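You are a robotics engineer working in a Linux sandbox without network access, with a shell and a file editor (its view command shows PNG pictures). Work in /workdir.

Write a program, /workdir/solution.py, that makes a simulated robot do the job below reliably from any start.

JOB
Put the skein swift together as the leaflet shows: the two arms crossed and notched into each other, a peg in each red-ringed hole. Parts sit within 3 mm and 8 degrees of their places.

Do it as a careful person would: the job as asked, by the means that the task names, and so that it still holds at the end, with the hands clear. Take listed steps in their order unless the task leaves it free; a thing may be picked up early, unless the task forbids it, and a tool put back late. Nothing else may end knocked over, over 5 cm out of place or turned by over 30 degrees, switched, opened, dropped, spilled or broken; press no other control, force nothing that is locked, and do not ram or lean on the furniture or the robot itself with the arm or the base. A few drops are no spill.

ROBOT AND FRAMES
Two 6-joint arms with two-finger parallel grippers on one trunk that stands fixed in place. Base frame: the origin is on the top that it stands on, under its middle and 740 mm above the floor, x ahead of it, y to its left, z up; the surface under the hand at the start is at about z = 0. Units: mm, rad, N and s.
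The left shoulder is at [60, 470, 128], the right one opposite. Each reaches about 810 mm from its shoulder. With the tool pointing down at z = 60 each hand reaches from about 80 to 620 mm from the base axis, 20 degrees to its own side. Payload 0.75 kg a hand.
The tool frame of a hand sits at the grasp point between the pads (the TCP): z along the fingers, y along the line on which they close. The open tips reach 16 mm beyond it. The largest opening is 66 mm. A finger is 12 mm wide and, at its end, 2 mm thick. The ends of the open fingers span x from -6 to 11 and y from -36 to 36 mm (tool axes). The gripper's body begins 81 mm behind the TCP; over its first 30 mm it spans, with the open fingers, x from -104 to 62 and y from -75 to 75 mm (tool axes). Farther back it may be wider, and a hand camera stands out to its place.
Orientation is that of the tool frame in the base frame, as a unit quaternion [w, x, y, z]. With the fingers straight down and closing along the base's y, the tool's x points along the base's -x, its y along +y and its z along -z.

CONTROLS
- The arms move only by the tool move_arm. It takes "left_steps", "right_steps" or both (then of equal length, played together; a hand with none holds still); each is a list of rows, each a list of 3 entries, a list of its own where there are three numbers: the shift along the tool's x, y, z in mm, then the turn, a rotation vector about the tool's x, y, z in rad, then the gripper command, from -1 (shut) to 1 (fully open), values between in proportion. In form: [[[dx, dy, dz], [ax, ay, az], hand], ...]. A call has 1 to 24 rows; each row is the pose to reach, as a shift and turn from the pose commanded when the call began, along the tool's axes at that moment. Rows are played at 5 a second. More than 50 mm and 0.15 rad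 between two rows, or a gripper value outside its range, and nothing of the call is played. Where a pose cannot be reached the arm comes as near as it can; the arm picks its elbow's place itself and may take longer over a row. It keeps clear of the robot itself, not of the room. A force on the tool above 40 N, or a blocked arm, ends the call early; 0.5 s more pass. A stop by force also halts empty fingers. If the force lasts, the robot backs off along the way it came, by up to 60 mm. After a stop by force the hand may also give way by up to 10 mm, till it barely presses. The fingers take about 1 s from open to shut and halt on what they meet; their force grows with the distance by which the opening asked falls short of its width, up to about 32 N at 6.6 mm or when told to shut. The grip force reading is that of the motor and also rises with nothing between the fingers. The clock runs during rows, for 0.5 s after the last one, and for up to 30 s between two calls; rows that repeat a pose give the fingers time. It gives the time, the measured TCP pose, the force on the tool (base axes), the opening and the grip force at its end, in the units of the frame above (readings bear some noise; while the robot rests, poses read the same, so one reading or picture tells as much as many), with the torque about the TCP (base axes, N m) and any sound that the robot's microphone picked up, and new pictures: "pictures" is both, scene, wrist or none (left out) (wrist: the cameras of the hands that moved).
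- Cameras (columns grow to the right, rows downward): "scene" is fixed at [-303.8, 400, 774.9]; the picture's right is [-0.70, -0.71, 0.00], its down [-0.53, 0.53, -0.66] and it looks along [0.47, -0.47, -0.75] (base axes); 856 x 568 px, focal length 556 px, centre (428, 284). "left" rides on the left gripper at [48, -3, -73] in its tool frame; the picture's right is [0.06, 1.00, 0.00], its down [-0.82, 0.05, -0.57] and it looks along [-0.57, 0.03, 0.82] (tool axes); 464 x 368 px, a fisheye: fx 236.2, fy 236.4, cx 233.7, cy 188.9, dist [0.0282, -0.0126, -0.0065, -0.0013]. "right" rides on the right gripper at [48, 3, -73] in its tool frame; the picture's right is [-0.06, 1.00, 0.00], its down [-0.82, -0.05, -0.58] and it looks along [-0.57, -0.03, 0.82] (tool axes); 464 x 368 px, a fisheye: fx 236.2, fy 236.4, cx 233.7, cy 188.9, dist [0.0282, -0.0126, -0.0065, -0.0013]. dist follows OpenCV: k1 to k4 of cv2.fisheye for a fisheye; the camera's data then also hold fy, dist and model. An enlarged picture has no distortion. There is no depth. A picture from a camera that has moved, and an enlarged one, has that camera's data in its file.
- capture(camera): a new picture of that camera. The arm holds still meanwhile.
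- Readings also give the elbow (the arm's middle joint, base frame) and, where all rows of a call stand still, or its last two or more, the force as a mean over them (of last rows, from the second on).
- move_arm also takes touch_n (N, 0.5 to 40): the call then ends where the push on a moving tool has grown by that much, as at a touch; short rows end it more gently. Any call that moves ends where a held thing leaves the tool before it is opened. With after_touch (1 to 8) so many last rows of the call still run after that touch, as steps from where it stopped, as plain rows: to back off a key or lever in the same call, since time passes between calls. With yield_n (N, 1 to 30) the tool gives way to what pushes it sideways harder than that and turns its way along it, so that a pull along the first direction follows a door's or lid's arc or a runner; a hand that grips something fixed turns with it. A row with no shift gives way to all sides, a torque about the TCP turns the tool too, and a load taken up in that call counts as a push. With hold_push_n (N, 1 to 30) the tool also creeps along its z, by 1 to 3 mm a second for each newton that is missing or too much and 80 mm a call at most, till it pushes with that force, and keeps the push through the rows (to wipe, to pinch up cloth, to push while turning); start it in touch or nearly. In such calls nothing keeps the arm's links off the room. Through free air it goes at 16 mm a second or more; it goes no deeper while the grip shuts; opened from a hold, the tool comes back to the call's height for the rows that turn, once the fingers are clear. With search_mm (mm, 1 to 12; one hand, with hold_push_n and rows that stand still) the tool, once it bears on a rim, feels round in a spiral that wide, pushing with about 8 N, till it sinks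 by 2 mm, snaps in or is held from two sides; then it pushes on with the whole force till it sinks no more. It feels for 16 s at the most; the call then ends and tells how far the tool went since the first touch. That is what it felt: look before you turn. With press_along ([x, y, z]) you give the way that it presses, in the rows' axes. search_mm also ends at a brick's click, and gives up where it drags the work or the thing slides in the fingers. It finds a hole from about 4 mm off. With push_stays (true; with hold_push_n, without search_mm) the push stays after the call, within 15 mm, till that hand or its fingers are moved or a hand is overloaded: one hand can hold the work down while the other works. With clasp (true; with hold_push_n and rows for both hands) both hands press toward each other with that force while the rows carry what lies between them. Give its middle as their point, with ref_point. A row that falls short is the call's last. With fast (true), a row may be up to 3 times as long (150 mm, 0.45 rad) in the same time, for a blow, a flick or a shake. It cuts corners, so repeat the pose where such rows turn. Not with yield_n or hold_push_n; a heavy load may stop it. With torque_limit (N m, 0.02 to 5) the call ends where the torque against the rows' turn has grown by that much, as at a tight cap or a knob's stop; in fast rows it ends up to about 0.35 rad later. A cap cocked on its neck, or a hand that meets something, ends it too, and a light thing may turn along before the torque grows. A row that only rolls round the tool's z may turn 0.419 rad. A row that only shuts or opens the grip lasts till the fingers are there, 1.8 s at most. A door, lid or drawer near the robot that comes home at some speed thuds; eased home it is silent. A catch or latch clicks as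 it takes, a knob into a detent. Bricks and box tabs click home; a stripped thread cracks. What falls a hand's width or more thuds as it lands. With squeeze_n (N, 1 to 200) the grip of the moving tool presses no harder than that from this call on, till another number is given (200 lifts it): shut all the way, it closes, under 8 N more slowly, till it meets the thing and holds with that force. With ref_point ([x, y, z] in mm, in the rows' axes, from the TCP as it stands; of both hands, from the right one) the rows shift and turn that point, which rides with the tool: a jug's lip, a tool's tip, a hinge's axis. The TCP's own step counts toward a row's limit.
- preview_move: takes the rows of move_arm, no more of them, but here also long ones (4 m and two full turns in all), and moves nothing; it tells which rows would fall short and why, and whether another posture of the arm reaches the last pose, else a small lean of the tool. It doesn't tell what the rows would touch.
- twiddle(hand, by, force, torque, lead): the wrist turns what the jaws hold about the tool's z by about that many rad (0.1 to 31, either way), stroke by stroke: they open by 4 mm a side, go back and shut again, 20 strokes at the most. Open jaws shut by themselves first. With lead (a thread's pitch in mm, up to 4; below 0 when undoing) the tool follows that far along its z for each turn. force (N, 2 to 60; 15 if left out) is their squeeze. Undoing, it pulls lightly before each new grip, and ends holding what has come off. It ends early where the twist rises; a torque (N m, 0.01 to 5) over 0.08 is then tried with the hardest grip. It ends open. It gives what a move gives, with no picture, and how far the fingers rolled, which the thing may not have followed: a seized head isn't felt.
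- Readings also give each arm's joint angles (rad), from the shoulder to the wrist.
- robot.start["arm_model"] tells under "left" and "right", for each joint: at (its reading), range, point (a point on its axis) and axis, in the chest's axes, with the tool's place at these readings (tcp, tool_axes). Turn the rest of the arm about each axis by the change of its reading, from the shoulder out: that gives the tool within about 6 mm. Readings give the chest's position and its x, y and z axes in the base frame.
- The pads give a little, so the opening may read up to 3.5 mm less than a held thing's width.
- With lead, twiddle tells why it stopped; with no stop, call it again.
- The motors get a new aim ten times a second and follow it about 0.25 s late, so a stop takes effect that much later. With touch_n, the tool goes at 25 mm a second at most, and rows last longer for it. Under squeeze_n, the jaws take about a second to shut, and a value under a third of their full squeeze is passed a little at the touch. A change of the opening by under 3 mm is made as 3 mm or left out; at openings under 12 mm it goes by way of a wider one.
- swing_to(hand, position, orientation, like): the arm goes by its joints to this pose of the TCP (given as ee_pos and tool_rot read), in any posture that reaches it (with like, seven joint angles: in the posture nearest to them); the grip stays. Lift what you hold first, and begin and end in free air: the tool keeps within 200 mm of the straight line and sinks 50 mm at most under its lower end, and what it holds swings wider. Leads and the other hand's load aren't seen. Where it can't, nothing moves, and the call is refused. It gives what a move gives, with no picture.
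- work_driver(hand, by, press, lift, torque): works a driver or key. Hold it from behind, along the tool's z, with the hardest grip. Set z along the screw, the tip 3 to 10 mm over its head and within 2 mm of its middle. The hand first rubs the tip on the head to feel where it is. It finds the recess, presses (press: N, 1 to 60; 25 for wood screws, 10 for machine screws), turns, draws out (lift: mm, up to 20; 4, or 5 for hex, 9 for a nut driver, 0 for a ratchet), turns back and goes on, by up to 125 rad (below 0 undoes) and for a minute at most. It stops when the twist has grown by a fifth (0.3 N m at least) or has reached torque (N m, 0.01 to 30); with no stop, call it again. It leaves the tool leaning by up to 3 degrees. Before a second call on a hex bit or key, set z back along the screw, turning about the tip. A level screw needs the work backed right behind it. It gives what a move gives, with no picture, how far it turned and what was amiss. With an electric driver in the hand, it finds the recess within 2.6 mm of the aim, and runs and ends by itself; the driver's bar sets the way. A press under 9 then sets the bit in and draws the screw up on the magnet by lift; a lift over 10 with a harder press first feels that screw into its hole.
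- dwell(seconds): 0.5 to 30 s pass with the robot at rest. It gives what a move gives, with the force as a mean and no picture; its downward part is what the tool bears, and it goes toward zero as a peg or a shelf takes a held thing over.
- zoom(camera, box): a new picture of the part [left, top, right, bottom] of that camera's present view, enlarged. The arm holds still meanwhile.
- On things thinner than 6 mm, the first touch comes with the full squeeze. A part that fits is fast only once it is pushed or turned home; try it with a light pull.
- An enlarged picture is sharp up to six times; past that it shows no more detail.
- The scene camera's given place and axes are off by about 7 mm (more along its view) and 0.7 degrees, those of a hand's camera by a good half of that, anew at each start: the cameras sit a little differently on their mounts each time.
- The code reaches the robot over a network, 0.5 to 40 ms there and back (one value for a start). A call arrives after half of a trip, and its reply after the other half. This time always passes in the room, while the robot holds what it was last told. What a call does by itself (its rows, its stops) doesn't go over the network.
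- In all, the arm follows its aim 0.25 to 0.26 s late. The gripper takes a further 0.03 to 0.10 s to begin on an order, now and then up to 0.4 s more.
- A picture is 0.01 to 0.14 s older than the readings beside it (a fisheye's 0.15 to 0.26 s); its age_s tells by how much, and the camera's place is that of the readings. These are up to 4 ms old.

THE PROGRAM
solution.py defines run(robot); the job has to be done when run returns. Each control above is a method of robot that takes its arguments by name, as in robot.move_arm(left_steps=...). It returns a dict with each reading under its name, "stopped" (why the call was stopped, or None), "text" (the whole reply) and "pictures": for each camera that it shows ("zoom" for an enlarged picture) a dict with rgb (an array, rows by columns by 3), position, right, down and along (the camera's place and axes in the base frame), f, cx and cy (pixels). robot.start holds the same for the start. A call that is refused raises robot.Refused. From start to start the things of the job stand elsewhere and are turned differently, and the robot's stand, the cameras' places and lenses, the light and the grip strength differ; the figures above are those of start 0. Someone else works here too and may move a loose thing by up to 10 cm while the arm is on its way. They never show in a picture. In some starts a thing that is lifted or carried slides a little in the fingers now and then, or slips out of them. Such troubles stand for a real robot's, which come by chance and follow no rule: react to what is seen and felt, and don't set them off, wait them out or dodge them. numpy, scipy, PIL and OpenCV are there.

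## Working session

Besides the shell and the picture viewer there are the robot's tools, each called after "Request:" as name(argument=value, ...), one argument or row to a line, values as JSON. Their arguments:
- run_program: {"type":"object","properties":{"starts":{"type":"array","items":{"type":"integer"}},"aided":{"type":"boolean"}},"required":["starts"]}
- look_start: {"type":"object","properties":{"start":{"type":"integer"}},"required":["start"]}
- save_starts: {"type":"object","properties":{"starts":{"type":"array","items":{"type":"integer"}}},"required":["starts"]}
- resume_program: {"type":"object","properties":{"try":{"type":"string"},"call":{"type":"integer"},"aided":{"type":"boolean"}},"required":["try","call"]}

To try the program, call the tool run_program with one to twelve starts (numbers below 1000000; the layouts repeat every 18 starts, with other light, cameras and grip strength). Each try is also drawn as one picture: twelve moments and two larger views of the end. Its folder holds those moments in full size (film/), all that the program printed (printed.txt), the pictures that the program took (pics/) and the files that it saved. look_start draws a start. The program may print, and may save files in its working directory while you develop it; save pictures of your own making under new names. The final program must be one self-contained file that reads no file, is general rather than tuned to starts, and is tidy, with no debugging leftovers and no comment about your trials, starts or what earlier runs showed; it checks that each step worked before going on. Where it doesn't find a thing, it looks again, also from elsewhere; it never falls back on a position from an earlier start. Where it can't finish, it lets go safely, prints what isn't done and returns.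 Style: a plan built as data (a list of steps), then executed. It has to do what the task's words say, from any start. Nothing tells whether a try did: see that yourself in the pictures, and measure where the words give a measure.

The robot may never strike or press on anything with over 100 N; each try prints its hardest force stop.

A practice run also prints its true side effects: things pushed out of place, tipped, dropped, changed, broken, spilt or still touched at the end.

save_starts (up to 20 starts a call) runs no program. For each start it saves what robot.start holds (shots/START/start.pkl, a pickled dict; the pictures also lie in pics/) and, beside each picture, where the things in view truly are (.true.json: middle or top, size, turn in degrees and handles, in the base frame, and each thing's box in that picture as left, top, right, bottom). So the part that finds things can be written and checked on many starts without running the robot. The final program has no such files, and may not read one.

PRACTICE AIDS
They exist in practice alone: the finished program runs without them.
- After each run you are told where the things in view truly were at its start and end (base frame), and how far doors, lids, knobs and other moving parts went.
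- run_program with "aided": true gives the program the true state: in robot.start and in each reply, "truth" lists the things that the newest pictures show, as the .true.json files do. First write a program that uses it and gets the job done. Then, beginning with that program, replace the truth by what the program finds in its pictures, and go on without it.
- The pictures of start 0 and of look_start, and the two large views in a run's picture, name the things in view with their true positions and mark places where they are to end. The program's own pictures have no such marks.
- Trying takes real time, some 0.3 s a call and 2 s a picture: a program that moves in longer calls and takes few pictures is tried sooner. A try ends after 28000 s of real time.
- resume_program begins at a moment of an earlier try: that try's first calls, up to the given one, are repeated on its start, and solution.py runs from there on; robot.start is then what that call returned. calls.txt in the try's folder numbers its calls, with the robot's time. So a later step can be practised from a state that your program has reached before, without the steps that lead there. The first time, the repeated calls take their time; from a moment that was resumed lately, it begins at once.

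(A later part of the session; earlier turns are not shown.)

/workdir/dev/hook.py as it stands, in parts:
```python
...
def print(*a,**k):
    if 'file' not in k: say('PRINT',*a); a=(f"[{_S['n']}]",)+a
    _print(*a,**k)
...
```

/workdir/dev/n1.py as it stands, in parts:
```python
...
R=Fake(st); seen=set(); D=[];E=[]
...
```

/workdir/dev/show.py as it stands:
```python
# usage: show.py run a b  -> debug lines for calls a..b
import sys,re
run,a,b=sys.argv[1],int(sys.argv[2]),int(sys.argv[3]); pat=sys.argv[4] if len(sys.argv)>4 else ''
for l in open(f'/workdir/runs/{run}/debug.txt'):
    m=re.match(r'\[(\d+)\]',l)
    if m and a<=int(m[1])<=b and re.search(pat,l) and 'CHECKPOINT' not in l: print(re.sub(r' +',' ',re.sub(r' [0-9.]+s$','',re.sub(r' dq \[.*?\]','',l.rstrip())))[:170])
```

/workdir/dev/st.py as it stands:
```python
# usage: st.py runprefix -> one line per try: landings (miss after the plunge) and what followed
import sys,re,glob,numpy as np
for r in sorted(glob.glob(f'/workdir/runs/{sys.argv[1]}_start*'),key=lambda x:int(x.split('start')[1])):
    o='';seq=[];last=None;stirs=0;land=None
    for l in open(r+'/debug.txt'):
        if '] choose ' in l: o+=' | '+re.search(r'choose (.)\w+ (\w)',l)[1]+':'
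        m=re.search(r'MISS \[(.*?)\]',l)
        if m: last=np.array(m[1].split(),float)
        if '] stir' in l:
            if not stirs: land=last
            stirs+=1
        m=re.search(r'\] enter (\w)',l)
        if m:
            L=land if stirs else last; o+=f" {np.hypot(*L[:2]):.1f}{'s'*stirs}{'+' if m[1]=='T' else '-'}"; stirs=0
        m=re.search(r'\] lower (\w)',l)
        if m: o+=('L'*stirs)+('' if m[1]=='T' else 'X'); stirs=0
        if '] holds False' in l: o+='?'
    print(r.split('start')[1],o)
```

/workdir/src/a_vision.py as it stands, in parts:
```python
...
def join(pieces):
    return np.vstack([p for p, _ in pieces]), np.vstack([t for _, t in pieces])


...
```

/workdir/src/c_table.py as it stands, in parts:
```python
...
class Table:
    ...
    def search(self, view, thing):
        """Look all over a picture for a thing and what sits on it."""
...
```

```bash
cd /workdir; sed -n 1,300p src/a_vision.py
```

```text
"""Assemble a skein swift: dark arm on the foot's pin, pale arm across it, four pegs in the ringed holes."""
import copy
import itertools
from collections import namedtuple
from functools import partial

import cv2
import numpy as np
from scipy.optimize import least_squares
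from scipy.spatial.transform import Rotation

UP = np.array([0.0, 0.0, 1.0])
DEG = np.pi / 180
PROBE = np.array([(0.0, 0, 0), (60, 0, 0), (0, 0, 60)])


# ---------------------------------------------------------------- rigid geometry

def unit(v):
    return v / (np.linalg.norm(v, axis=-1, keepdims=True) + 1e-12)


def wrap(angle):
    return (angle + np.pi) % (2 * np.pi) - np.pi


def turn(rotvec):
    return cv2.Rodrigues(np.asarray(rotvec, float))[0]


def rotvec_of(matrix):
    return Rotation.from_matrix(matrix).as_rotvec()


def swing(a, b):
    """Shortest rotation that takes direction a to direction b."""
    axis = np.cross(a, b)
    return turn(unit(axis) * np.arctan2(np.linalg.norm(axis), a @ b))


def angle_between(a, b):
    return np.arctan2(np.linalg.norm(np.cross(a, b)), a @ b)


def about(axis, angles):
    """Rotations about the x, y or z axis (0, 1, 2), one for each angle."""
    angles = np.asarray(angles, float)
    i, j = (axis + 1) % 3, (axis + 2) % 3
    R = np.zeros(angles.shape + (3, 3))
    R[..., axis, axis] = 1
    R[..., i, i] = R[..., j, j] = np.cos(angles)
    R[..., j, i] = np.sin(angles)
    R[..., i, j] = -R[..., j, i]
    return R


class Pose:
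    """A rigid placement with rotation R and position t, or a stack of such placements."""

    def __init__(self, R=None, t=(0, 0, 0)):
        self.R = np.eye(3) if R is None else np.asarray(R, float)
        self.t = np.asarray(t, float) + np.zeros(self.R.shape[:-1])

    @staticmethod
    def flat(x, y, z=0.0, yaw=0.0):
        return Pose(about(2, yaw), (x, y, z))

    def __call__(self, points):
        points = np.asarray(points, float)
        if self.R.ndim == 2:
            return points @ self.R.T + self.t
        return points @ self.R.swapaxes(-1, -2) + self.t[..., None, :]

    def __matmul__(self, other):
        return Pose(self.R @ other.R, (self.R @ other.t[..., None])[..., 0] + self.t)

    def __getitem__(self, index):
        return Pose(self.R[index], self.t[index])

    def each(self, others):
        """Every one of this stack combined with every one of another."""
        return Pose(self.R[..., None, :, :], self.t[..., None, :]) @ others

    def inv(self):
        return Pose(self.R.T, -self.R.T @ self.t)

    def local(self, points):
        return (np.asarray(points, float) - self.t) @ self.R

    def shifted(self, by):
        return Pose(self.R, self.t + by)

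    def turned(self, R, pivot):
        return Pose(R @ self.R, pivot + R @ (self.t - pivot))

    @property
    def axis(self):
        return self.R[..., 2]

    @property
    def yaw(self):
        return np.arctan2(self.R[1, 0], self.R[0, 0])


# ---------------------------------------------------------------- shapes of the parts

def line_points(a, b, step):
    a, b = np.asarray(a, float), np.asarray(b, float)
    n = max(1, int(round(np.linalg.norm(b - a) / step)))
    return a + ((np.arange(n) + 0.5) / n)[:, None] * (b - a), np.tile(unit(b - a), (n, 1))


def circle_points(centre, radius, step):
    n = int(np.clip(2 * np.pi * radius / step, 16, 120))
    a = (np.arange(n) + 0.5) * 2 * np.pi / n
    radial = np.c_[np.cos(a), np.sin(a), np.zeros(n)]
    return np.asarray(centre, float) + radius * radial, np.cross(UP, radial)


def join(pieces):
    return np.vstack([p for p, _ in pieces]), np.vstack([t for _, t in pieces])


class Shape:
    """A solid with inside(points), edges(eye, step) and two corners of a box round it, all in its own frame."""
    MARCH = np.cumsum(np.linspace(0.7, 4.0, 56))

    def hides(self, points, eye):
        """Which points lie behind it: each line of sight is followed from where it enters the box."""
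        rays = unit(eye - points) + 1e-9
        walls = (self.corners - points[:, None]) / rays[:, None]
        enter, leave = np.maximum(walls.min(1).max(1), 0), walls.max(1).min(1)
        behind = enter < np.minimum(leave, np.linalg.norm(eye - points, axis=1))
        behind[behind] = self.inside(points[behind, None] + rays[behind, None] * (enter[behind, None] + self.MARCH)[..., None]).any(1)
        return behind

    def outline(self, eye, step):
        points, tangents = self.edges(eye, step)
        seen = ~self.hides(points, eye)
        return points[seen], tangents[seen]


class Turned(Shape):
    """A solid of revolution about z; profile rows are (radius, height, shows as a sharp rim)."""

    def __init__(self, profile):
        self.r, self.z, self.sharp = np.array(profile, float).T
        self.corners = np.array([(-self.r.max(), -self.r.max(), 0), (self.r.max(), self.r.max(), self.z[-1])])

    def inside(self, p):
        return np.hypot(p[..., 0], p[..., 1]) < np.interp(p[..., 2], self.z, self.r, 0, 0) - 0.12

    def edges(self, eye, step):
        pieces = []
        dr, dz = np.diff(np.r_[0, self.r, 0]), np.diff(np.r_[self.z[0], self.z, self.z[-1]])
        bearing, away = np.arctan2(eye[1], eye[0]), max(np.hypot(eye[0], eye[1]), 1e-6)
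        for i, (r, z) in enumerate(zip(self.r, self.z)):
            points, tangents = circle_points((0, 0, z), r, step)
            out, up = (points[:, :2] @ eye[:2]) / r - r, eye[2] - z
            below, above = dz[i] * out - dr[i] * up > 0, dz[i + 1] * out - dr[i + 1] * up > 0
            convex = dr[i] * dz[i + 1] - dz[i] * dr[i + 1] > 0
            keep = ((below != above) & convex) | (below & above & (self.sharp[i] > 0))
            pieces.append((points[keep], tangents[keep]))
            if i + 1 < len(self.r) and dz[i + 1] > 0.5:
                graze = (r + dr[i + 1] / dz[i + 1] * up) / away
                for side in (-1, 1) if abs(graze) < 1 else ():
                    a = bearing + side * np.arccos(graze)
                    radial = np.array([np.cos(a), np.sin(a), 0])
                    pieces.append(line_points(r * radial + z * UP, self.r[i + 1] * radial + self.z[i + 1] * UP, step))
        return join(pieces)


class Board(Shape):
    """A box standing on z = 0, with an optional notch across its middle and circles drawn on top."""

    def __init__(self, length, width, height, notch=0.0, notch_up=True, circles=()):
        self.half, self.side, self.height = length / 2, width / 2, height
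        self.notch, self.notch_up, self.circles = notch / 2, notch_up, circles
        self.corners = np.array([(-self.half, -self.side, 0), (self.half, self.side, height)])

    def inside(self, p):
        x, y, z = np.abs(p[..., 0]), np.abs(p[..., 1]), p[..., 2]
        solid = (x < self.half - 0.1) & (y < self.side - 0.1) & (z > 0.1) & (z < self.height - 0.1)
        if self.notch:
            level = z - self.height / 2 if self.notch_up else self.height / 2 - z
            solid &= ~((x < self.notch + 0.1) & (level > -0.1))
        return solid

    def edges(self, eye, step):
        L, n, h = self.half, self.notch, self.height
        section = [(-L, 0), (L, 0), (L, h)] + ([(n, h), (n, h / 2), (-n, h / 2), (-n, h)] if n else []) + [(-L, h)]
        if not self.notch_up:
            section = [(x, h - z) for x, z in section]
        pieces = []
        for (x0, z0), (x1, z1) in zip(section, section[1:] + section[:1]):
            pieces += [line_points((x0, y, z0), (x1, y, z1), 2 * step) for y in (-self.side, self.side)]
            pieces.append(line_points((x0, -self.side, z0), (x0, self.side, z0), step))
        pieces += [circle_points((x, y, z), r, step / 2) for x, y, z, r in self.circles]
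        return join(pieces)


class Easel(Shape):
    """The leaflet: a sheet that leans back from the front edge of its base."""

    def __init__(self, width, depth, set_back, height):
        self.half, self.depth = width / 2, depth
        self.slant = np.hypot(set_back, height)
        self.face = Pose(about(0, -np.arctan2(set_back, height)), (0, -depth / 2, 0))

    def hides(self, points, eye):
        p, eye = self.face.local(points), self.face.local(eye)
        through = p + (eye - p) * (p[:, 1] / (p[:, 1] - eye[1]))[:, None]
        return (p[:, 1] * np.sign(eye[1]) < -1) & (np.abs(through[:, 0]) < self.half) & (through[:, 2] < self.slant)

    def edges(self, eye, step):
        section = [self.face((0, 0, self.slant)), self.face.t, np.array([0, self.depth / 2, 0])]
        across = np.array([self.half, 0, 0])
        return join([line_points(p - across, p + across, 2 * step) for p in section] +
                    [line_points(a + side, b + side, 2 * step) for side in (across, -across) for a, b in zip(section, section[1:])])


class Group(Shape):
    """Several (shape, pose) that keep their places in one frame."""

    def __init__(self, members):
        self.members = members

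    def hides(self, points, eye):
        return np.any([shape.hides(pose.local(points), pose.local(eye)) for shape, pose in self.members], 0)

    def edges(self, eye, step):
        pieces = [(pose, *shape.edges(pose.local(eye), step)) for shape, pose in self.members]
        return join([(pose(points), tangents @ pose.R.T) for pose, points, tangents in pieces])


ARM_LENGTH, ARM_WIDTH, ARM_HEIGHT, NOTCH = 320.0, 30.0, 20.0, 31.0
RING_AT, RING_RADIUS, HOLE_RADIUS = 115.0, 12.6, 4.4
SEAT_HEIGHT, PIN_TOP, FOOT_RADIUS = 42.0, 76.0, 66.0
PEG_LENGTH, TENON = 85.0, 13.0
BLOCK_HEIGHT = 24.0
BLOCK_HOLES = [(x, y) for x in (-30.0, 30.0) for y in (-35.0, 35.0)]


def swift_arm(notch_up):
    circles = [(0, 0, ARM_HEIGHT / 2 if notch_up else ARM_HEIGHT, HOLE_RADIUS)]
    for end in (-1, 1):
        circles += [(end * x, 0, ARM_HEIGHT, HOLE_RADIUS) for x in (85.0, RING_AT, 145.0)]
        circles.append((end * RING_AT, 0, ARM_HEIGHT, RING_RADIUS))
    return Board(ARM_LENGTH, ARM_WIDTH, ARM_HEIGHT, NOTCH, notch_up, circles)


ARMS = {"dark": swift_arm(True), "pale": swift_arm(False)}
BLOCK = Board(110.0, 120.0, BLOCK_HEIGHT)
LEAFLET = Easel(420.0, 192.0, 141.0, 265.0)
FOOT = Turned([(65.9, 0, 0), (65.9, 7.2, 0), (64, 8.4, 0), (20, 18, 1), (12.4, 29, 0), (18, 38, 0), (18, 39.7, 0),
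               (17, 39.71, 0), (17, 42, 1), (4, 42.01, 1), (4, 74.1, 0), (2.8, 76, 0)])
PEG = Turned([(2.8, 0, 0), (4, 1.8, 0), (4, 13, 0), (8.95, 13.01, 1), (8.95, 19, 0), (7, 27, 0), (6.95, 63, 0),
              (10.9, 73.4, 0), (10.7, 80.9, 0), (5.5, 84.8, 0), (1, 85, 0)])


# ---------------------------------------------------------------- pictures

def camera_pose(picture):
    u, _, vt = np.linalg.svd(np.array([picture[k] for k in ("right", "down", "along")], float).T)
    return Pose(u @ vt, picture["position"])


class View:
    """One picture, of the scene camera or of a hand's; hidden marks the pixels that the robot itself covers."""

    def __init__(self, picture, hand=None):
        self.rgb, self.hand = np.ascontiguousarray(picture["rgb"], dtype=np.uint8), hand
        self.pose = camera_pose(picture)
        self.focal = np.array([picture["f"], picture.get("fy", picture["f"])], float)
        self.centre = np.array([picture["cx"], picture["cy"]], float) - 0.5
        self.fisheye = np.asarray(picture["dist"], float) if picture.get("model") == "fisheye" else None
        self.size = np.array(self.rgb.shape[1::-1])
        self.hidden = np.zeros(self.rgb.shape[:2], np.uint8)
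        self.lab = cv2.cvtColor(self.rgb.astype(np.float32) / 255, cv2.COLOR_RGB2Lab)
        soft = cv2.GaussianBlur(self.lab, (0, 0), 0.8)
        self.slopes = [cv2.Sobel(soft, cv2.CV_32F, dx, 1 - dx, scale=1 / 8) for dx in (1, 0)]

    @property
    def eye(self):
        return self.pose.t

    def bend(self, angle):
        return angle * (1 + sum(k * angle ** (2 * i + 2) for i, k in enumerate(self.fisheye)))

    def project(self, points):
        p = self.pose.local(points)
        if self.fisheye is None:
            return p[..., :2] / np.maximum(p[..., 2:], 1.0) * self.focal + self.centre
        off = np.linalg.norm(p[..., :2], axis=-1, keepdims=True) + 1e-9
        return p[..., :2] / off * self.bend(np.minimum(np.arctan2(off, p[..., 2:]), 1.45)) * self.focal + self.centre

    def rays(self, pixels):
        m = (np.asarray(pixels, float) - self.centre) / self.focal
        if self.fisheye is not None:
            off = np.linalg.norm(m, axis=-1, keepdims=True) + 1e-9
```

```bash
cd /workdir; sed -n 300,572p src/a_vision.py
```

```text
            off = np.linalg.norm(m, axis=-1, keepdims=True) + 1e-9
            angles = np.linspace(0, 1.45, 200)
            m = m / off * np.tan(np.interp(off, self.bend(angles), angles))
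        return unit(np.concatenate([m, np.ones_like(m[..., :1])], -1)) @ self.pose.R.T

    def on_level(self, pixels, height):
        rays = self.rays(pixels)
        return self.eye + rays * ((height - self.eye[2]) / np.minimum(rays[..., 2:], -1e-3))

    def hide(self, polygon):
        """Mark what lies behind a closed polygon in space."""
        border = np.vstack([np.linspace(a, b, 12) for a, b in zip(polygon, np.roll(polygon, -1, 0))])
        pixels = np.round(np.clip(self.project(border), -2e4, 2e4)).astype(np.int32)
        cv2.fillPoly(self.hidden, [pixels], 1)
        cv2.polylines(self.hidden, [pixels], True, 1, 7)

    def hide_balls(self, centres, radii):
        depths = self.pose.local(centres)[:, 2]
        for pixel, radius, depth in zip(self.project(centres), radii, depths):
            if depth > radius:
                cv2.circle(self.hidden, (int(pixel[0]), int(pixel[1])), int(self.focal[0] * radius / depth), 1, -1)

    def without(self, bodies):
        """The same view with some convex bodies hidden, each given by points on it."""
        view = copy.copy(self)
        view.hidden = self.hidden.copy()
        for points in bodies:
            pixels = self.project(points)[self.pose.local(points)[:, 2] > 15]
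            if len(pixels):
                cv2.fillConvexPoly(view.hidden, cv2.convexHull(np.clip(pixels, -2e4, 2e4).astype(np.int32)), 1)
        return view

    def box_round(self, points):
        """The picture's part that holds these points, as a box to zoom on."""
        pixels = self.project(points)
        low, high = np.clip(pixels.min(0), 0, self.size - 40), np.clip(pixels.max(0), 40, self.size)
        middle, half = (low + high) / 2, np.maximum((high - low) / 2, 20)
        return [int(round(v)) for v in np.r_[np.maximum(middle - half, 0), np.minimum(middle + half, self.size)]]

    def shows(self, pixels, border=3):
        inside = ((pixels > border) & (pixels < self.size - 1 - border)).all(-1)
        at = np.clip(np.round(pixels), 0, self.size - 1).astype(int)
        return inside & (self.hidden[at[..., 1], at[..., 0]] == 0)

    @staticmethod
    def sample(image, pixels):
        flat = np.asarray(pixels, np.float32).reshape(-1, 2)
        padded = np.pad(flat, ((0, -len(flat) % 1024), (0, 0))).reshape(-1, 1024, 2)
        values = cv2.remap(image, padded, None, cv2.INTER_LINEAR, borderMode=cv2.BORDER_REPLICATE)
        return values.reshape(-1, *image.shape[2:])[:len(flat)].reshape(*pixels.shape[:-1], *image.shape[2:])

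    def contrast(self, pixels, normals):
        """Colour change per pixel across the given normals."""
        along = [self.sample(slope, pixels) * normals[..., k:k + 1] for k, slope in enumerate(self.slopes)]
        return np.linalg.norm(along[0] + along[1], axis=-1)

    def edge_offsets(self, pixels, normals, reach):
        """For each pixel, the offset along its normal of the best edge within reach, and that edge's strength."""
        step = max(0.5, reach / 16)
        offsets = np.arange(-reach - step, reach + 1.5 * step, step)
        spots = pixels[:, None] + normals[:, None] * offsets[:, None]
        sideways = normals[:, None, ::-1] * [1.2, -1.2]
        s = sum(self.contrast(spots + k * sideways, normals[:, None]) for k in (-1, 0, 1)) / 3
        left, mid, right = s[:, :-2], s[:, 1:-1], s[:, 2:]
        peak = (mid >= left) & (mid > right) & self.shows(spots[:, 1:-1], 1)
        merit = np.where(peak, mid / (mid + 4.0) * np.exp(-0.6 * (offsets[1:-1] / reach) ** 2), 0)
        rows, best = np.arange(len(pixels)), merit.argmax(1)
        a, b, c = left[rows, best], mid[rows, best], right[rows, best]
        fine = np.clip(0.5 * (a - c) / np.minimum(a - 2 * b + c, -1e-6), -0.5, 0.5)
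        return offsets[1:-1][best] + fine * step, np.where(merit[rows, best] > 0, b, 0.0)


# ---------------------------------------------------------------- fitting a shape to pictures

def in_sight(view, points, others):
    """Which points are in the picture and not behind any of the other (shape, pose)."""
    seen = view.shows(view.project(points)) & (view.pose.local(points)[:, 2] > 15)
    for shape, pose in others:
        seen[seen] = ~shape.hides(pose.local(points[seen]), pose.local(view.eye))
    return seen


def contour(view, shape, pose, others=(), spacing=5.0):
    """Visible edge points of a placed shape: in its own frame, as pixels, and their normals in the picture."""
    scale = view.focal[0] / max(np.linalg.norm(pose.t - view.eye), 100.0)
    points, tangents = shape.outline(pose.local(view.eye), np.clip(spacing / scale, 0.8, 6.0))
    seen = in_sight(view, pose(points), others)
    pixels = view.project(pose(points[seen]))
    direction = unit(view.project(pose(points[seen] + 0.2 * tangents[seen])) - pixels)
    return points[seen], pixels, direction[:, ::-1] * [1, -1]


class Fit:
    """A fitted pose; support is the share of the visible outline that lies on an edge, spread the position's error."""

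    def __init__(self, pose, support=0.0, spread=np.inf, count=0):
        self.pose, self.support, self.spread, self.count = pose, support, spread, count


def refine(views, shape, pose, reaches=(10, 6, 3, 2), others=(), give=(4, 4, 30), shift=30.0):
    """Pull the outline of a shape onto the edges in the pictures.

    give (degrees about the shape's own axes) and shift (mm) say how far the first guess may be off.
    """
    start = pose
    firmness = 1 / np.r_[np.multiply(give, DEG), shift * np.ones(3)]
    probes = np.diag([1e-4] * 3 + [1e-2] * 3)

    def moved(base, x):
        return Pose(base.R @ turn(x[:3]), base.t + x[3:])

    for reach in np.repeat(reaches, 2):
        marks = []
        for view in views:
            points, pixels, normals = contour(view, shape, pose, others)
            if len(points):
                offsets, strength = view.edge_offsets(pixels, normals, reach)
                marks.append((view, points, pixels + normals * offsets[:, None], normals, strength))
        if sum(len(mark[1]) for mark in marks) < 12:
            return Fit(start)

        def misses(p):
            return np.concatenate([((v.project(p(pts)) - aim) * n).sum(1) for v, pts, aim, n, _ in marks])

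        strength = np.concatenate([mark[4] for mark in marks])
        trust = strength ** 2 / (strength ** 2 + 2.5 ** 2)
        miss = misses(pose)
        slope = np.array([(misses(moved(pose, probe)) - miss) / probe.sum() for probe in probes]).T
        drift = np.r_[rotvec_of(start.R.T @ pose.R), pose.t - start.t]
        x = np.zeros(6)
        for scale in (reach, reach / 2, reach / 4, reach / 5, reach / 5):
            weight = trust / (1 + ((miss + slope @ x) / scale) ** 2) / (3 * scale) ** 2
            normal = slope.T @ (slope * weight[:, None]) + np.diag(firmness ** 2)
            x = -np.linalg.solve(normal, slope.T @ (weight * miss) + firmness ** 2 * drift)
        pose = moved(pose, x)
    on_edge = (np.abs(miss + slope @ x) < 1.0) & (strength > 1.5)
    return Fit(pose, on_edge.mean(), np.sqrt(np.trace(np.linalg.inv(normal)[3:, 3:])), len(miss))


def edge_map(view, width):
    """For eight directions, how well an edge of that direction is met within width pixels."""
    gx, gy = view.slopes
    xx, xy, yy = (gx * gx).sum(2), (gx * gy).sum(2), (gy * gy).sum(2)
    maps = []
    for a in np.arange(8) * np.pi / 8:
        power = np.maximum(xx * np.cos(a) ** 2 + xy * np.sin(2 * a) + yy * np.sin(a) ** 2, 0)
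        merit = power / (power + 3.0 ** 2) * (power / (xx + yy + 1e-6)) ** 3
        merit = cv2.dilate(merit.astype(np.float32), np.ones((2 * width + 1,) * 2, np.uint8))
        maps.append(np.where(view.hidden > 0, 0.3, cv2.GaussianBlur(merit, (0, 0), width / 2)))
    return np.pad(np.array(maps), ((0, 0), (1, 1), (1, 1)), constant_values=0.3)


def slide(view, shape, guesses, plane, slack, others, keep=3):
    """The best places for a shape when each of the guessed poses is slid up to slack mm along the plane's x and y."""
    scale = view.focal[0] / np.linalg.norm(guesses[0].t - view.eye)
    step = max(slack / 14, 1.5, 1.5 / scale)
    maps = edge_map(view, int(np.clip(round(0.6 * step * scale), 1, 8)))
    ticks = np.arange(-slack, slack + step / 2, step)
    shifts = np.array([(x, y, 0) for x in ticks for y in ticks if np.hypot(x, y) <= slack * 1.05]) @ plane.T
    found = []
    for guess in guesses:
        points, _, normals = contour(view, shape, guess, others, spacing=8.0)
        if len(points) < 12:
            continue
        pick = np.linspace(0, len(points) - 1, min(len(points), 220)).astype(int)
        lane = np.round(np.arctan2(normals[pick, 1], normals[pick, 0]) * 8 / np.pi).astype(int) % 8
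        at = np.clip(np.round(view.project(guess(points[pick]) + shifts[:, None])), -1, view.size).astype(int) + 1
        merit = maps[lane, at[..., 1], at[..., 0]].mean(1)
        found += [(merit[i], guess.shifted(shifts[i])) for i in np.argsort(-merit)[:40]]
    best = []
    for _, place in sorted(found, key=lambda item: -item[0]):
        if len(best) < keep and all(np.abs(place(PROBE) - other(PROBE)).max() > 2.5 * step for other in best):
            best.append(place)
    return best


def match(view, shape, guesses, slack, others, plane=np.eye(3)):
    """Find a shape within slack mm of one of the guessed poses, which may also be a little off in tilt and height."""
    def polish(guess, reaches):
        return refine([view], shape, guess, reaches, others, (3, 3, 10), (30, 30, 10))

    fits = [(polish(place, (8, 5, 3)), place.t[2]) for place in slide(view, shape, guesses, plane, slack, others)]
    if not fits:
        return Fit(guesses[0])
    best, _ = max(fits, key=lambda item: item[0].support - 0.02 * ((item[0].pose.t[2] - item[1]) / 10) ** 2)
    return polish(best.pose, (4, 2))


# ---------------------------------------------------------------- searching the whole table by colour

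def ramp(values, low, high):
    return np.clip((values - low) / (high - low), 0, 1)


def grid(xs, ys, zs):
    return np.array(list(itertools.product(xs, ys, zs)), float)


def both(*values):
    return [sign * v for v in values for sign in (-1, 1)]


def colours(view):
    """For each pixel, how much it looks like each material; nothing where the robot's black body is."""
    lab = cv2.GaussianBlur(view.lab, (0, 0), 0.7)
    known = (view.hidden == 0) & (lab[..., 0] > 14)
    ground = view.project(grid(range(-20, 450, 12), range(-420, 421, 12), [0]))
    tones = view.sample(lab, ground)[view.shows(ground)] if view.shows(ground).sum() > 100 else lab[known]
    tones = tones[tones[:, 0] >= np.percentile(tones[:, 0], 20)]
    L, a, b = np.moveaxis(lab - np.median(tones[tones[:, 1] <= np.percentile(tones[:, 1], 55)], axis=0), -1, 0)
    red, wood = ramp(lab[..., 1], 24, 36), ramp(a + 0.5 * b, 6, 15)
    paper = ramp(a, 3, 6) * ramp(a + b, 30, 22) * known
    white = cv2.blur(paper * lab[..., 0] ** 3, (41, 41)) / (cv2.blur(paper * lab[..., 0] ** 2, (41, 41)) + 1e-3)
    classes = {"red": red, "wood": wood, "yellow": ramp(b, 8, 17) * wood * (1 - red), "dim": ramp(-L, 4, 14) * (1 - wood),
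               "table": ramp(np.hypot(a, 0.6 * b), 7, 3) * ramp(-L, 35, 25), "paper": paper * ramp(lab[..., 0] / (white + 1), 0.7, 0.85)}
    return {name: (share * known).astype(np.float32) for name, share in classes.items()}


ARM_LOOKS = [("red", 1.0, np.vstack([circle_points((x, 0, 20), 7.6, 9)[0][::2] for x in both(RING_AT)])),
             ("red", -0.5, grid(both(30, 70), [0], [20])),
             ("wood", 0.6, grid(both(25, 45, 65, 97, 133, 154), both(7), [20])),
             ("wood", -0.4, np.vstack([grid(both(20, 80, 140), both(36), [10]), grid(both(185), [0], [10])]))]
BLOCK_LOOKS = [("yellow", 1.5, grid(both(15, 46), both(17, 50), [24])),
               ("wood", -1.2, np.vstack([grid(both(75), both(0, 45), [12]), grid(both(0, 40), both(80), [12])]))]
FOOT_LOOKS = [("dim", 1.0, np.vstack([circle_points((0, 0, 10), r, 30)[0] for r in (40, 56)])),
              ("table", 0.3, circle_points((0, 0, 0), 84, 30)[0]),
              ("dim", -1.0, circle_points((0, 0, 0), 84, 30)[0]),
              ("yellow", 0.6, circle_points((0, 0, 42), 10, 30)[0])]
DRAWINGS = [(-175, 178, -95, 178), (-160, 158, -110, 158), (-160, 198, -110, 198), (-55, 220, 55, 182), (95, 170, 175, 225),
            (110, 165, 185, 160), (-175, 55, -90, 28), (-160, 22, -110, 30), (-55, 80, 55, 42), (-40, 35, 40, 88),
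            (-20, 42, 20, 42), (90, 64, 180, 64), (135, 35, 135, 95)]
INK = np.vstack([line_points((x0, 0, z0), (x1, 0, z1), 18)[0] for x0, z0, x1, z1 in DRAWINGS])
SHEET = grid(np.linspace(-195, 195, 15), [0], np.linspace(15, 285, 11))
LEAFLET_LOOKS = [("paper", 2.0, LEAFLET.face(SHEET[np.linalg.norm(SHEET[:, None] - INK, axis=-1).min(1) > 26])),
                 ("paper", -2.0, LEAFLET.face(INK))]
LYING_PEG_LOOKS = [("wood", 1.5, grid(range(15, 81, 8), both(3), [10])),
                   ("wood", -1.5, np.vstack([grid(range(5, 90, 20), both(24), [5]), grid([-18, 103], both(5), [5])]))]
TABLE_STEP = 5.0
TABLE_X, TABLE_Y = np.arange(-450, 800, TABLE_STEP), np.arange(-650, 650, TABLE_STEP)


def likely_places(view, looks, turns, centre, radius, keep=3):
    """The (score, pose) of the places on the table, within radius of centre, where the picture's colours best fit a thing's looks."""
    classes, plans = colours(view), {}
    x, y = np.meshgrid(TABLE_X, TABLE_Y, indexing="ij")
    margin = 60

    def from_above(name, height):
        height = round(height) if height < 50 else round(height, -1)
        if (name, height) not in plans:
            points = np.stack([x, y, np.full_like(x, height)], -1)
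            pixels = view.project(points)
            seen = view.shows(pixels) & (view.pose.local(points)[..., 2] > 20)
            plans[name, height] = np.pad(view.sample(classes[name], pixels) * seen, margin)
        return plans[name, height]

    scores = np.zeros((len(turns),) + x.shape, np.float32)
    for score, yaw in zip(scores, turns):
        for name, weight, points in looks:
            cells = np.round(points @ about(2, yaw).T / TABLE_STEP).astype(int)[:, :2] + margin
            for (i, j), height in zip(cells, points[:, 2]):
                score += from_above(name, height)[i:i + x.shape[0], j:j + x.shape[1]] * np.float32(weight / len(points))
    best, places = np.where(np.hypot(x - centre[0], y - centre[1]) < radius, scores.max(0), -np.inf), []
    for _ in range(keep):
        i, j = np.unravel_index(best.argmax(), best.shape)
        places.append((best[i, j], Pose.flat(x[i, j], y[i, j], 0, turns[scores[:, i, j].argmax()])))
        best[np.hypot(x - x[i, j], y - y[i, j]) < 45] = -np.inf
    return places


def colours_at(view, points, others):
    """L, a and b of those points that are in sight."""
    return view.sample(view.lab, view.project(points))[in_sight(view, points, others)].T
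```

```bash
cd /workdir; python3 dev/st.py 032; python3 dev/show.py 032_start139 195 262 'choose|PRINT|grip|lower|enter|STOP|best_turn|see_load|FAIL|MISS|move|stir|turn_cross' | cut -c1-150 | head -70
```

```text
103  | r: 0.9+ | r: | r: 1.3+ | l: 0.9+ | l: 0.5+ | l: 1.2s+ | l: 0.6s+
107  | r: 2.1sss+ | r: 0.8+ | l: 0.5s+ | l: 0.7+ | l: 0.8+ | l: 0.7+
110  | l: | r: 0.5+ | r: 0.2+ | l: 1.8s+ | l: 0.4+ | l: 0.7s+ | l: 1.0+
116  | l: 0.5s+ | l: 0.8s+ | r: 3.3s+ | r: 0.7s+ | r: 0.7+ | r: 0.5+
121  | r: 1.9s+ | r: 1.0+LL | l: 0.7+ | l: 1.9sss- 1.0s+ | l: 0.8+ | l: | l: | l: | l: 0.6+
125  | r: 0.6s+ | r: 0.4s+ | l: 0.8+ | l: 1.1s+ | l: 0.5+ | l: 1.5sss- 1.4+
128  | l: 0.6+ | r: 0.9+ | l: 0.6s+ | l: 0.6+ | l: 0.7+ | l: 0.4+
134  | l: 1.2ssss+ | l: 0.8+ | r: 1.3s+ | r: 0.7+ | r: 1.3+ | r: 0.9+
139  | r: 0.1+ | r: 1.4s+ | l: 2.1ss+ | l: 1.2s+ | l: 1.3sss- 2.9ssss- 2.0ssss+ | l: | l: 2.5sss- 1.6ssss- 0.3+ | l: 0.9+?
143  | r: | r: 0.5+ | r: 0.7s+ | l: 0.4s+ | l: 0.9+ | l: 0.2+ | l: 0.7+
150  | r: 0.9+ | r: 0.6+ | l: 1.2s+ | l: 0.9s+ | l: 0.8s+ | l: 0.3+
160  | r: 0.4+ | r: 0.5+ | l: 1.2sss- 1.3ss+ | l: 2.5sss+ | l: 0.9+ | l: 0.1s+
[195] move left tcp [427.5 86.4 195.1] err [-0.5 -0.7 -1. ] F [-7.0, 8.9, -2.6] w 17.9
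[196] move left tcp [406.2 27.3 182.2] err [-0.2 0.6 -1. ] F [-8.4, 9.8, -3.9] w 17.9
[197] move left tcp [361.3 -46.3 164.4] err [ 1.4 -0.1 -0.4] F [-6.5, 11.7, -2.6] w 17.9
[198] see_load left peg 2 hold [ 7.2 0. 79.2] yaw180.0 ax[28.8 -0.7]
[200] move left tcp [337.9 -74.2 155.6] err [ 0. -0.1 -0.4] F [-6.4, 12.7, -2.4] w 17.9
[201] watch MISS [-0.2 -0.1 29.2] yaw 75.4 tilt [ 0. -0.1]
[202] move left tcp [337.7 -73.5 146.7] err [-0.2 0.4 -0.8] F [-1.6, 1.8, 2.6] w 17.9
[203] watch MISS [-0.1 0.4 20.3] yaw 75.4 tilt [-0.1 -0.2]
[205] move left tcp [337.9 -73.8 146.9] err [-0.3 0.7 -0.4] F [-2.6, 4.8, -2.7] w 17.9
[207] move left tcp [338.6 -74.2 148.1] err [0.4 0.3 0.8] F [-3.6, 7.4, -2.4] w 17.9
[209] move left tcp [339.8 -75.3 138.5] err [ 1. -0.4 3.8] F [-0.9, 2.5, 4.0] w 17.9
[210] watch MISS [ 1.3 -0.2 14.4] yaw 75.2 tilt [ 0. -0.9]
[211] stir 0.5 tcp [339.3 -76.9 138.4] F [-0.9, 2.4, 3.6]
[212] watch MISS [ 1.3 -1.7 14.5] yaw 75.2 tilt [ 0. -1.1]
[213] stir 1.2 tcp [339.4 -76.4 135. ] F [2.3, -3.7, 4.4]
[214] watch MISS [ 1.2 -1.6 14.6] yaw 75.8 tilt [ 0. -1.1]
[215] stir 2.0 tcp [338.7 -75.8 133.4] F [-1.3, 2.8, 1.9]
[216] watch MISS [ 1.5 -2.4 14.6] yaw 76.3 tilt [-0.3 -0.4]
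[216] enter False
[217] move left tcp [339.4 -76.8 146. ] err [ 0.4 -0.8 -2.2] F [-0.9, 2.1, -5.6] w 17.9
[218] watch MISS [ 1.4 -3.4 18.6] yaw 75.7 tilt [-0.4 -0.4]
[219] move left tcp [338.7 -74.4 145.6] err [ 0. -1.5 -3.3] F [9.1, -18.6, 1.4] w 17.9
[220] watch MISS [ 0. -1.7 17.9] yaw 74.7 tilt [ 0.1 -0. ]
[222] move left tcp [339.4 -75.8 137.3] err [ 0.6 -1.3 1.5] F [-2.3, 4.6, 1.7] w 17.9
[223] watch MISS [ 1.7 -2.3 14.4] yaw 74.9 tilt [ 0.2 -0.4]
[224] stir 0.5 tcp [339.5 -76.3 135.6] F [-3.7, 7.0, 0.7]
[225] watch MISS [ 1.7 -2.6 14.6] yaw 75.2 tilt [ 0.2 -0.3]
[226] stir 1.2 tcp [338.7 -75.6 134.3] F [-0.4, 1.1, 1.3]
[227] watch MISS [ 2.7 -4.4 14.6] yaw 76.2 tilt [-0.2 0.2]
[228] stir 2.0 tcp [336.7 -73.5 132.8] F [1.4, -3.4, 3.4]
[229] watch MISS [ 3.1 -5.5 14.8] yaw 77.6 tilt [-1.1 2. ]
[230] stir 3.0 tcp [334.8 -70.3 131.3] F [0.8, -2.8, 4.2]
[231] watch MISS [ 3. -7.3 15.3] yaw 76.8 tilt [-3.5 6.8]
[231] enter False
[232] move left tcp [335.4 -71.1 142.5] err [ 0.3 -0.3 -2.7] F [1.6, -3.0, -5.8] w 17.7
[233] watch MISS [ 2.4 -8. 16.5] yaw 75.4 tilt [-3.6 6.9]
[234] move left tcp [337.4 -73.6 147.6] err [-0.3 -0.9 0.7] F [-7.1, 13.2, -4.3] w 17.7
[235] watch MISS [ 0.1 -1.7 22.1] yaw 74.8 tilt [-0. 0.2]
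[237] move left tcp [337.5 -73.5 147.7] err [-0.4 -0.3 0.3] F [1.8, -3.8, -0.3] w 17.7
[239] move left tcp [339.2 -75.3 133.6] err [ 1.5 -1.3 0.2] F [1.7, -1.3, 4.8] w 17.7
[240] watch MISS [ 1.9 -0.7 14.6] yaw 74.5 tilt [ 0.1 -0.9]
[241] stir 0.5 tcp [337.7 -74.2 128.7] F [-5.6, 10.7, -0.1]
[242] watch MISS [ 1.8 -0.5 15.2] yaw 76.1 tilt [ 0.1 -1.7]
[243] stir 1.2 tcp [336.4 -73. 129.2] F [-8.4, 13.3, -0.9]
[244] watch MISS [ 1.7 -1. 14.4] yaw 75.5 tilt [-0.9 -0.7]
[245] stir 2.0 tcp [335. -72.1 128.7] F [-0.2, 0.6, 3.1]
[246] watch MISS [ 0.8 -2. 15.3] yaw 75.1 tilt [-2.9 3. ]
[247] stir 3.0 tcp [334.6 -69.7 123.9] F [4.4, -10.4, 3.7]
[248] watch MISS [0.1 0.1 5.7] yaw 71.2 tilt [-5.1 5.7]
[248] enter True
[249] STOPPED stopped in row 7 (left hand): the force on the tool passed its limit at 40 N (the readings are from after the stop); the commanded pose 
[249] PRINT put peg 3 of 4 in a red-ringed hole: stopped in row 7 (left hand): the force on the tool passed its limit at 40 N (the readings are from a
[250] grip left (0.0,) width 17.4
[251] move left tcp [343.3 -69.3 157. ] err [-1.2 0.9 6.4] F [-5.6, 9.1, -5.2] w 17.4
[252] move left tcp [340.9 -65.5 188.7] err [-1.3 1.7 10.8] F [-3.3, 5.3, -2.8] w 17.4
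[253] move left tcp [337.8 -60. 203.6] err [-0.3 0.2 -4.1] F [1.3, -2.3, -4.4] w 17.4
[253] choose left peg 2 seat None pick 0.0 total -1.0 lean 8 at [ 9.1 -0.1 74.4]
[254] see_load left peg 2 hold [ 9.2 -0.1 73.5] yaw-179.1 ax[ 7.4 -5.6]
[255] move left tcp [409.5 21.4 283. ] err [-3.2 4.4 13.1] F [14.2, -17.2, 7.8] w 17.4
[256] move left tcp [463.8 141.5 259.7] err [-2.4 0.3 2.3] F [13.1, -8.7, 4.5] w 17.4
[257] move left tcp [406.1 321.5 121.8] err [-3.1 1.6 3.4] F [10.0, -4.6, -0.9] w 17.4
[258] move left tcp [407.5 319.4 88.4] err [-1.7 -0.5 4.9] F [1.6, -0.2, 4.9] w 17.4
[259] move left tcp [404.2 319.4 83.2] err [-4.9 -0.5 -0.3] F [-4.5, 1.3, 0.1] w 17.4
[260] move left tcp [405.7 322.1 81.8] err [-3.4 2.1 -1.7] F [-5.3, 2.6, -1.0] w 17.4
[261] move left tcp [408.6 319.2 74.4] err [-0.6 -0.8 2. ] F [-1.5, 1.6, 7.6] w 17.4
[262] grip left (42.0,) width 42.4
```

```bash
cd /workdir; python3 dev/show.py 032_start121 215 290 'choose|PRINT|lower|enter|STOP|best_turn|see_load|FAIL|turn_cross|set_down|CHECK' | cut -c1-150 | head -30
```

```text
[216] see_load left peg 2 hold [ 4.5 -0.3 78. ] yaw179.4 ax[28.6 1. ]
[224] enter True
[226] lower True
[230] best_turn 0 from -41
[230] choose left peg 1 seat 3 pick 4.0 total 11.4 lean 40 at [ 3.3 0. 78.5]
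[242] see_load left peg 1 hold [ 3.9 -0. 78.7] yaw179.5 ax[36.3 0.4]
[242] PRINT put peg 4 of 4 in a red-ringed hole: the peg 1 cannot be brought to its place as it is held
[245] choose left peg 1 seat None pick 0.0 total -1.0 lean 39 at [ 3.9 -0. 78.7]
[246] see_load left peg 1 hold [ 3.8 -0. 78.7] yaw179.5 ax[36.3 0.4]
[246] PRINT put peg 4 of 4 in a red-ringed hole: there is no free way for the left arm
[249] choose left peg 1 seat None pick 0.0 total -1.0 lean 39 at [ 3.8 -0. 78.7]
[250] see_load left peg 1 hold [ 3.8 -0. 78.7] yaw179.5 ax[36.3 0.3]
[257] set_down 
[257] best_turn 20 from -41
[273] turn_cross right now -22
[273] best_turn 0 from -22
[273] choose left peg 1 seat 3 pick 0.9 total 4.3 lean 40 at [ 3.3 0. 78.5]
[284] see_load left peg 1 hold [ 4.2 0.2 79.3] yaw-177.7 ax[35.6 -2.2]
[288] see_load left peg 1 hold [ 4.5 0.2 79.1] yaw-177.6 ax[35.5 -2.3]
```

```bash
cd /workdir; cat > /tmp/s2.py <<'E'
import re,glob,numpy as np
for r in sorted(glob.glob('/workdir/runs/0[23][0-9]_start*')):
    if r.split('/')[-1][:3] not in ('020','021','022','029','030','031','032'): continue
    seq=[];last=None;what='';tcp=None;stirs=0
    for l in open(r+'/debug.txt'):
        m=re.search(r'choose (.)\w+ (\w+).*lean (\S+)',l)
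        if m: what=m[2]+m[3]; side=m[1]
        m=re.search(r'MISS \[(.*?)\]',l)
        if m:
            last=np.array(m[1].split(),float)
            if stirs: seq.append(last)
        m=re.search(r'move \w+ tcp \[(.*?)\]',l)
        if m: tcp=np.array(m[1].split(),float)
        if '] stir' in l:
            if not stirs: seq=[last]
            stirs+=1
        m=re.search(r'\] enter (\w)',l)
        if m and stirs>=2 and what.startswith('peg'):
            u=tcp[:2]-(60,470 if side=='l' else -470); d=np.linalg.norm(u); u/=d; R=np.array([[u[0],u[1],0],[-u[1],u[0],0],[0,0,1]])
            print(r.split('/')[-1].replace('start',''),what[3:],f"{d:.0f}",m[1],' '.join('(%.1f %.1f %.1f)'%tuple(R@s) for s in seq[:4]))
        if '] enter' in l or '] lower' in l: stirs=0
E
python3 /tmp/s2.py
```

```text
021_23 22 356 T (1.5 -1.2 14.1) (0.0 -0.1 13.5) (0.0 -0.2 6.3)
021_28 22 397 T (0.3 -0.5 12.1) (0.2 -0.3 11.8) (-0.4 0.2 8.0)
022_44 22 472 F (-2.1 0.9 24.4) (1.0 0.6 28.0) (1.3 0.6 28.2) (2.9 -0.4 28.8)
022_49 31 598 F (1.7 0.4 14.3) (1.5 0.4 14.4) (1.7 0.7 14.5) (0.9 0.6 15.1)
022_53 31 625 T (-1.2 3.2 14.2) (-1.3 2.5 14.1) (-0.8 0.4 8.2)
029_57 22 537 T (1.5 0.4 14.2) (1.8 0.5 14.3) (-0.4 -0.1 7.2)
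029_58 22 331 T (1.2 -1.3 14.5) (0.2 0.2 12.7) (-0.2 0.1 7.0)
030_61 31 593 F (-0.1 2.1 13.4) (0.2 1.5 14.0) (3.4 1.1 13.7) (2.6 0.2 13.5)
030_63 22 413 T (3.3 -1.3 13.8) (1.8 -0.6 14.1) (-0.6 0.2 5.4)
031_67 40 697 T (0.2 2.9 13.7) (-0.3 2.7 13.7) (-0.5 0.5 1.0)
031_71 31 524 T (2.8 1.1 14.0) (3.0 0.9 14.4) (-0.9 0.3 2.3)
032_121 31 587 F (1.8 -0.6 14.2) (1.7 -0.3 14.4) (2.1 -0.9 14.5) (2.3 1.7 14.5)
032_125 40 655 F (0.6 1.4 14.6) (1.0 1.0 14.8) (2.3 1.1 14.8) (3.6 0.0 14.7)
032_139 31 473 T (2.0 -0.3 14.2) (0.3 -0.1 13.1) (-0.7 0.1 7.5)
032_139 31 613 F (0.8 1.1 14.4) (2.1 0.4 14.5) (2.0 0.3 14.6) (2.8 0.2 14.6)
032_139 31 613 F (2.8 0.5 14.4) (3.1 0.3 14.6) (5.1 0.4 14.6) (6.3 0.3 14.8)
032_139 31 613 T (1.5 1.4 14.6) (1.3 1.4 15.2) (1.7 1.1 14.4) (2.1 -0.2 15.3)
032_139 31 616 F (0.6 2.4 14.5) (1.9 1.8 14.8) (2.0 1.5 15.0) (2.9 1.3 14.8)
032_139 31 612 F (1.1 1.1 14.6) (0.9 0.9 14.8) (1.2 0.6 14.9) (3.8 -0.2 14.8)
032_160 22 434 F (1.1 0.6 14.1) (1.8 1.0 14.7) (1.7 0.6 15.0) (5.7 0.8 14.3)
032_160 22 434 T (1.3 -0.1 14.1) (-0.5 0.6 13.5) (-1.3 0.3 7.3)
032_160 22 510 T (2.5 -0.3 13.4) (1.2 1.1 13.4) (1.2 1.1 13.4) (-0.7 0.3 7.7)
```

```bash
cd /workdir; cat > /tmp/s3.py <<'E'
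import re,glob,numpy as np,sys
np.set_printoptions(precision=1,suppress=True,linewidth=170)
D={}
for r in sorted(glob.glob('/workdir/runs/0[23][0-9]_start*')):
    if r.split('/')[-1][:3] not in sys.argv[1:]: continue
    last=None;what='';tcp=None;stirs=0
    for l in open(r+'/debug.txt'):
        m=re.search(r'choose (.)\w+ (\w+).*lean (\S+)',l)
        if m: what=m[2]; side=m[1]
        m=re.search(r'MISS \[(.*?)\]',l)
        if m: last=np.array(m[1].split(),float)
        m=re.search(r'move \w+ tcp \[(.*?)\]',l)
        if m: tcp=np.array(m[1].split(),float)
        if '] stir' in l:
            if not stirs: land=last
            stirs+=1
        m=re.search(r'\] enter (\w)',l)
        if m:
            u=tcp[:2]-(60,470 if side=='l' else -470); d=np.linalg.norm(u); u/=d; R=np.array([[u[0],u[1],0],[-u[1],u[0],0],[0,0,1]])
            D.setdefault(what,[]).append((*(R@(land if stirs else last)),stirs,m[1]=='T',d))
        if '] enter' in l or '] lower' in l: stirs=0
for k,v in D.items():
    v=np.array(v); print(k,len(v),'failed',int((v[:,4]==0).sum()))
    for name,sel in (('direct',v[:,3]==0),('1 stir',v[:,3]==1),('more',v[:,3]>1)):
        if sel.any(): print('  ',name,sel.sum(),'mean',v[sel,:3].mean(0),'sd',v[sel,:3].std(0),'reach',v[sel,5].mean().round())
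    if k=='peg':
        s=v[(v[:,3]>0)&(v[:,2]>12.8)]; print('   on top:',len(s),'radial',np.sort(s[:,0]))
E
python3 /tmp/s3.py 020 021 022 029 030 031 032
```

```text
dark 40 failed 0
   direct 31 mean [-0.4  0.2 28.6] sd [0.6 0.4 1.9] reach 522.0
   1 stir 6 mean [ 0.7  0.2 33.5] sd [0.7 0.5 0.9] reach 516.0
   more 3 mean [ 0.8 -0.7 34.8] sd [0.9 1.4 0.1] reach 597.0
pale 40 failed 1
   direct 28 mean [-0.2 -0.  18.8] sd [0.6 0.4 1.5] reach 538.0
   1 stir 10 mean [ 0.2 -0.5 22.3] sd [0.5 0.6 0.5] reach 551.0
   more 2 mean [ 0.9 -0.8 23.7] sd [1.3 2.4 0.2] reach 556.0
peg 165 failed 10
   direct 92 mean [-0.6  0.   8. ] sd [0.4 0.3 1.4] reach 502.0
   1 stir 51 mean [ 0.1  0.  12.8] sd [0.8 1.  1. ] reach 450.0
   more 22 mean [ 1.2  0.6 14.5] sd [1.2 1.3 2.2] reach 532.0
   on top: 44 radial [-3.2 -2.1 -1.2 -0.6 -0.3 -0.2 -0.2 -0.1 -0.1 -0.1  0.   0.2  0.2  0.3  0.4  0.5  0.5  0.6  0.6  0.8  0.8  0.8  0.9  0.9  1.1  1.1  1.1  1.1  1.1  1.2  1.2  1.3  1.5
  1.5  1.5  1.7  1.7  1.7  1.8  2.   2.5  2.8  2.8  3.3]
```

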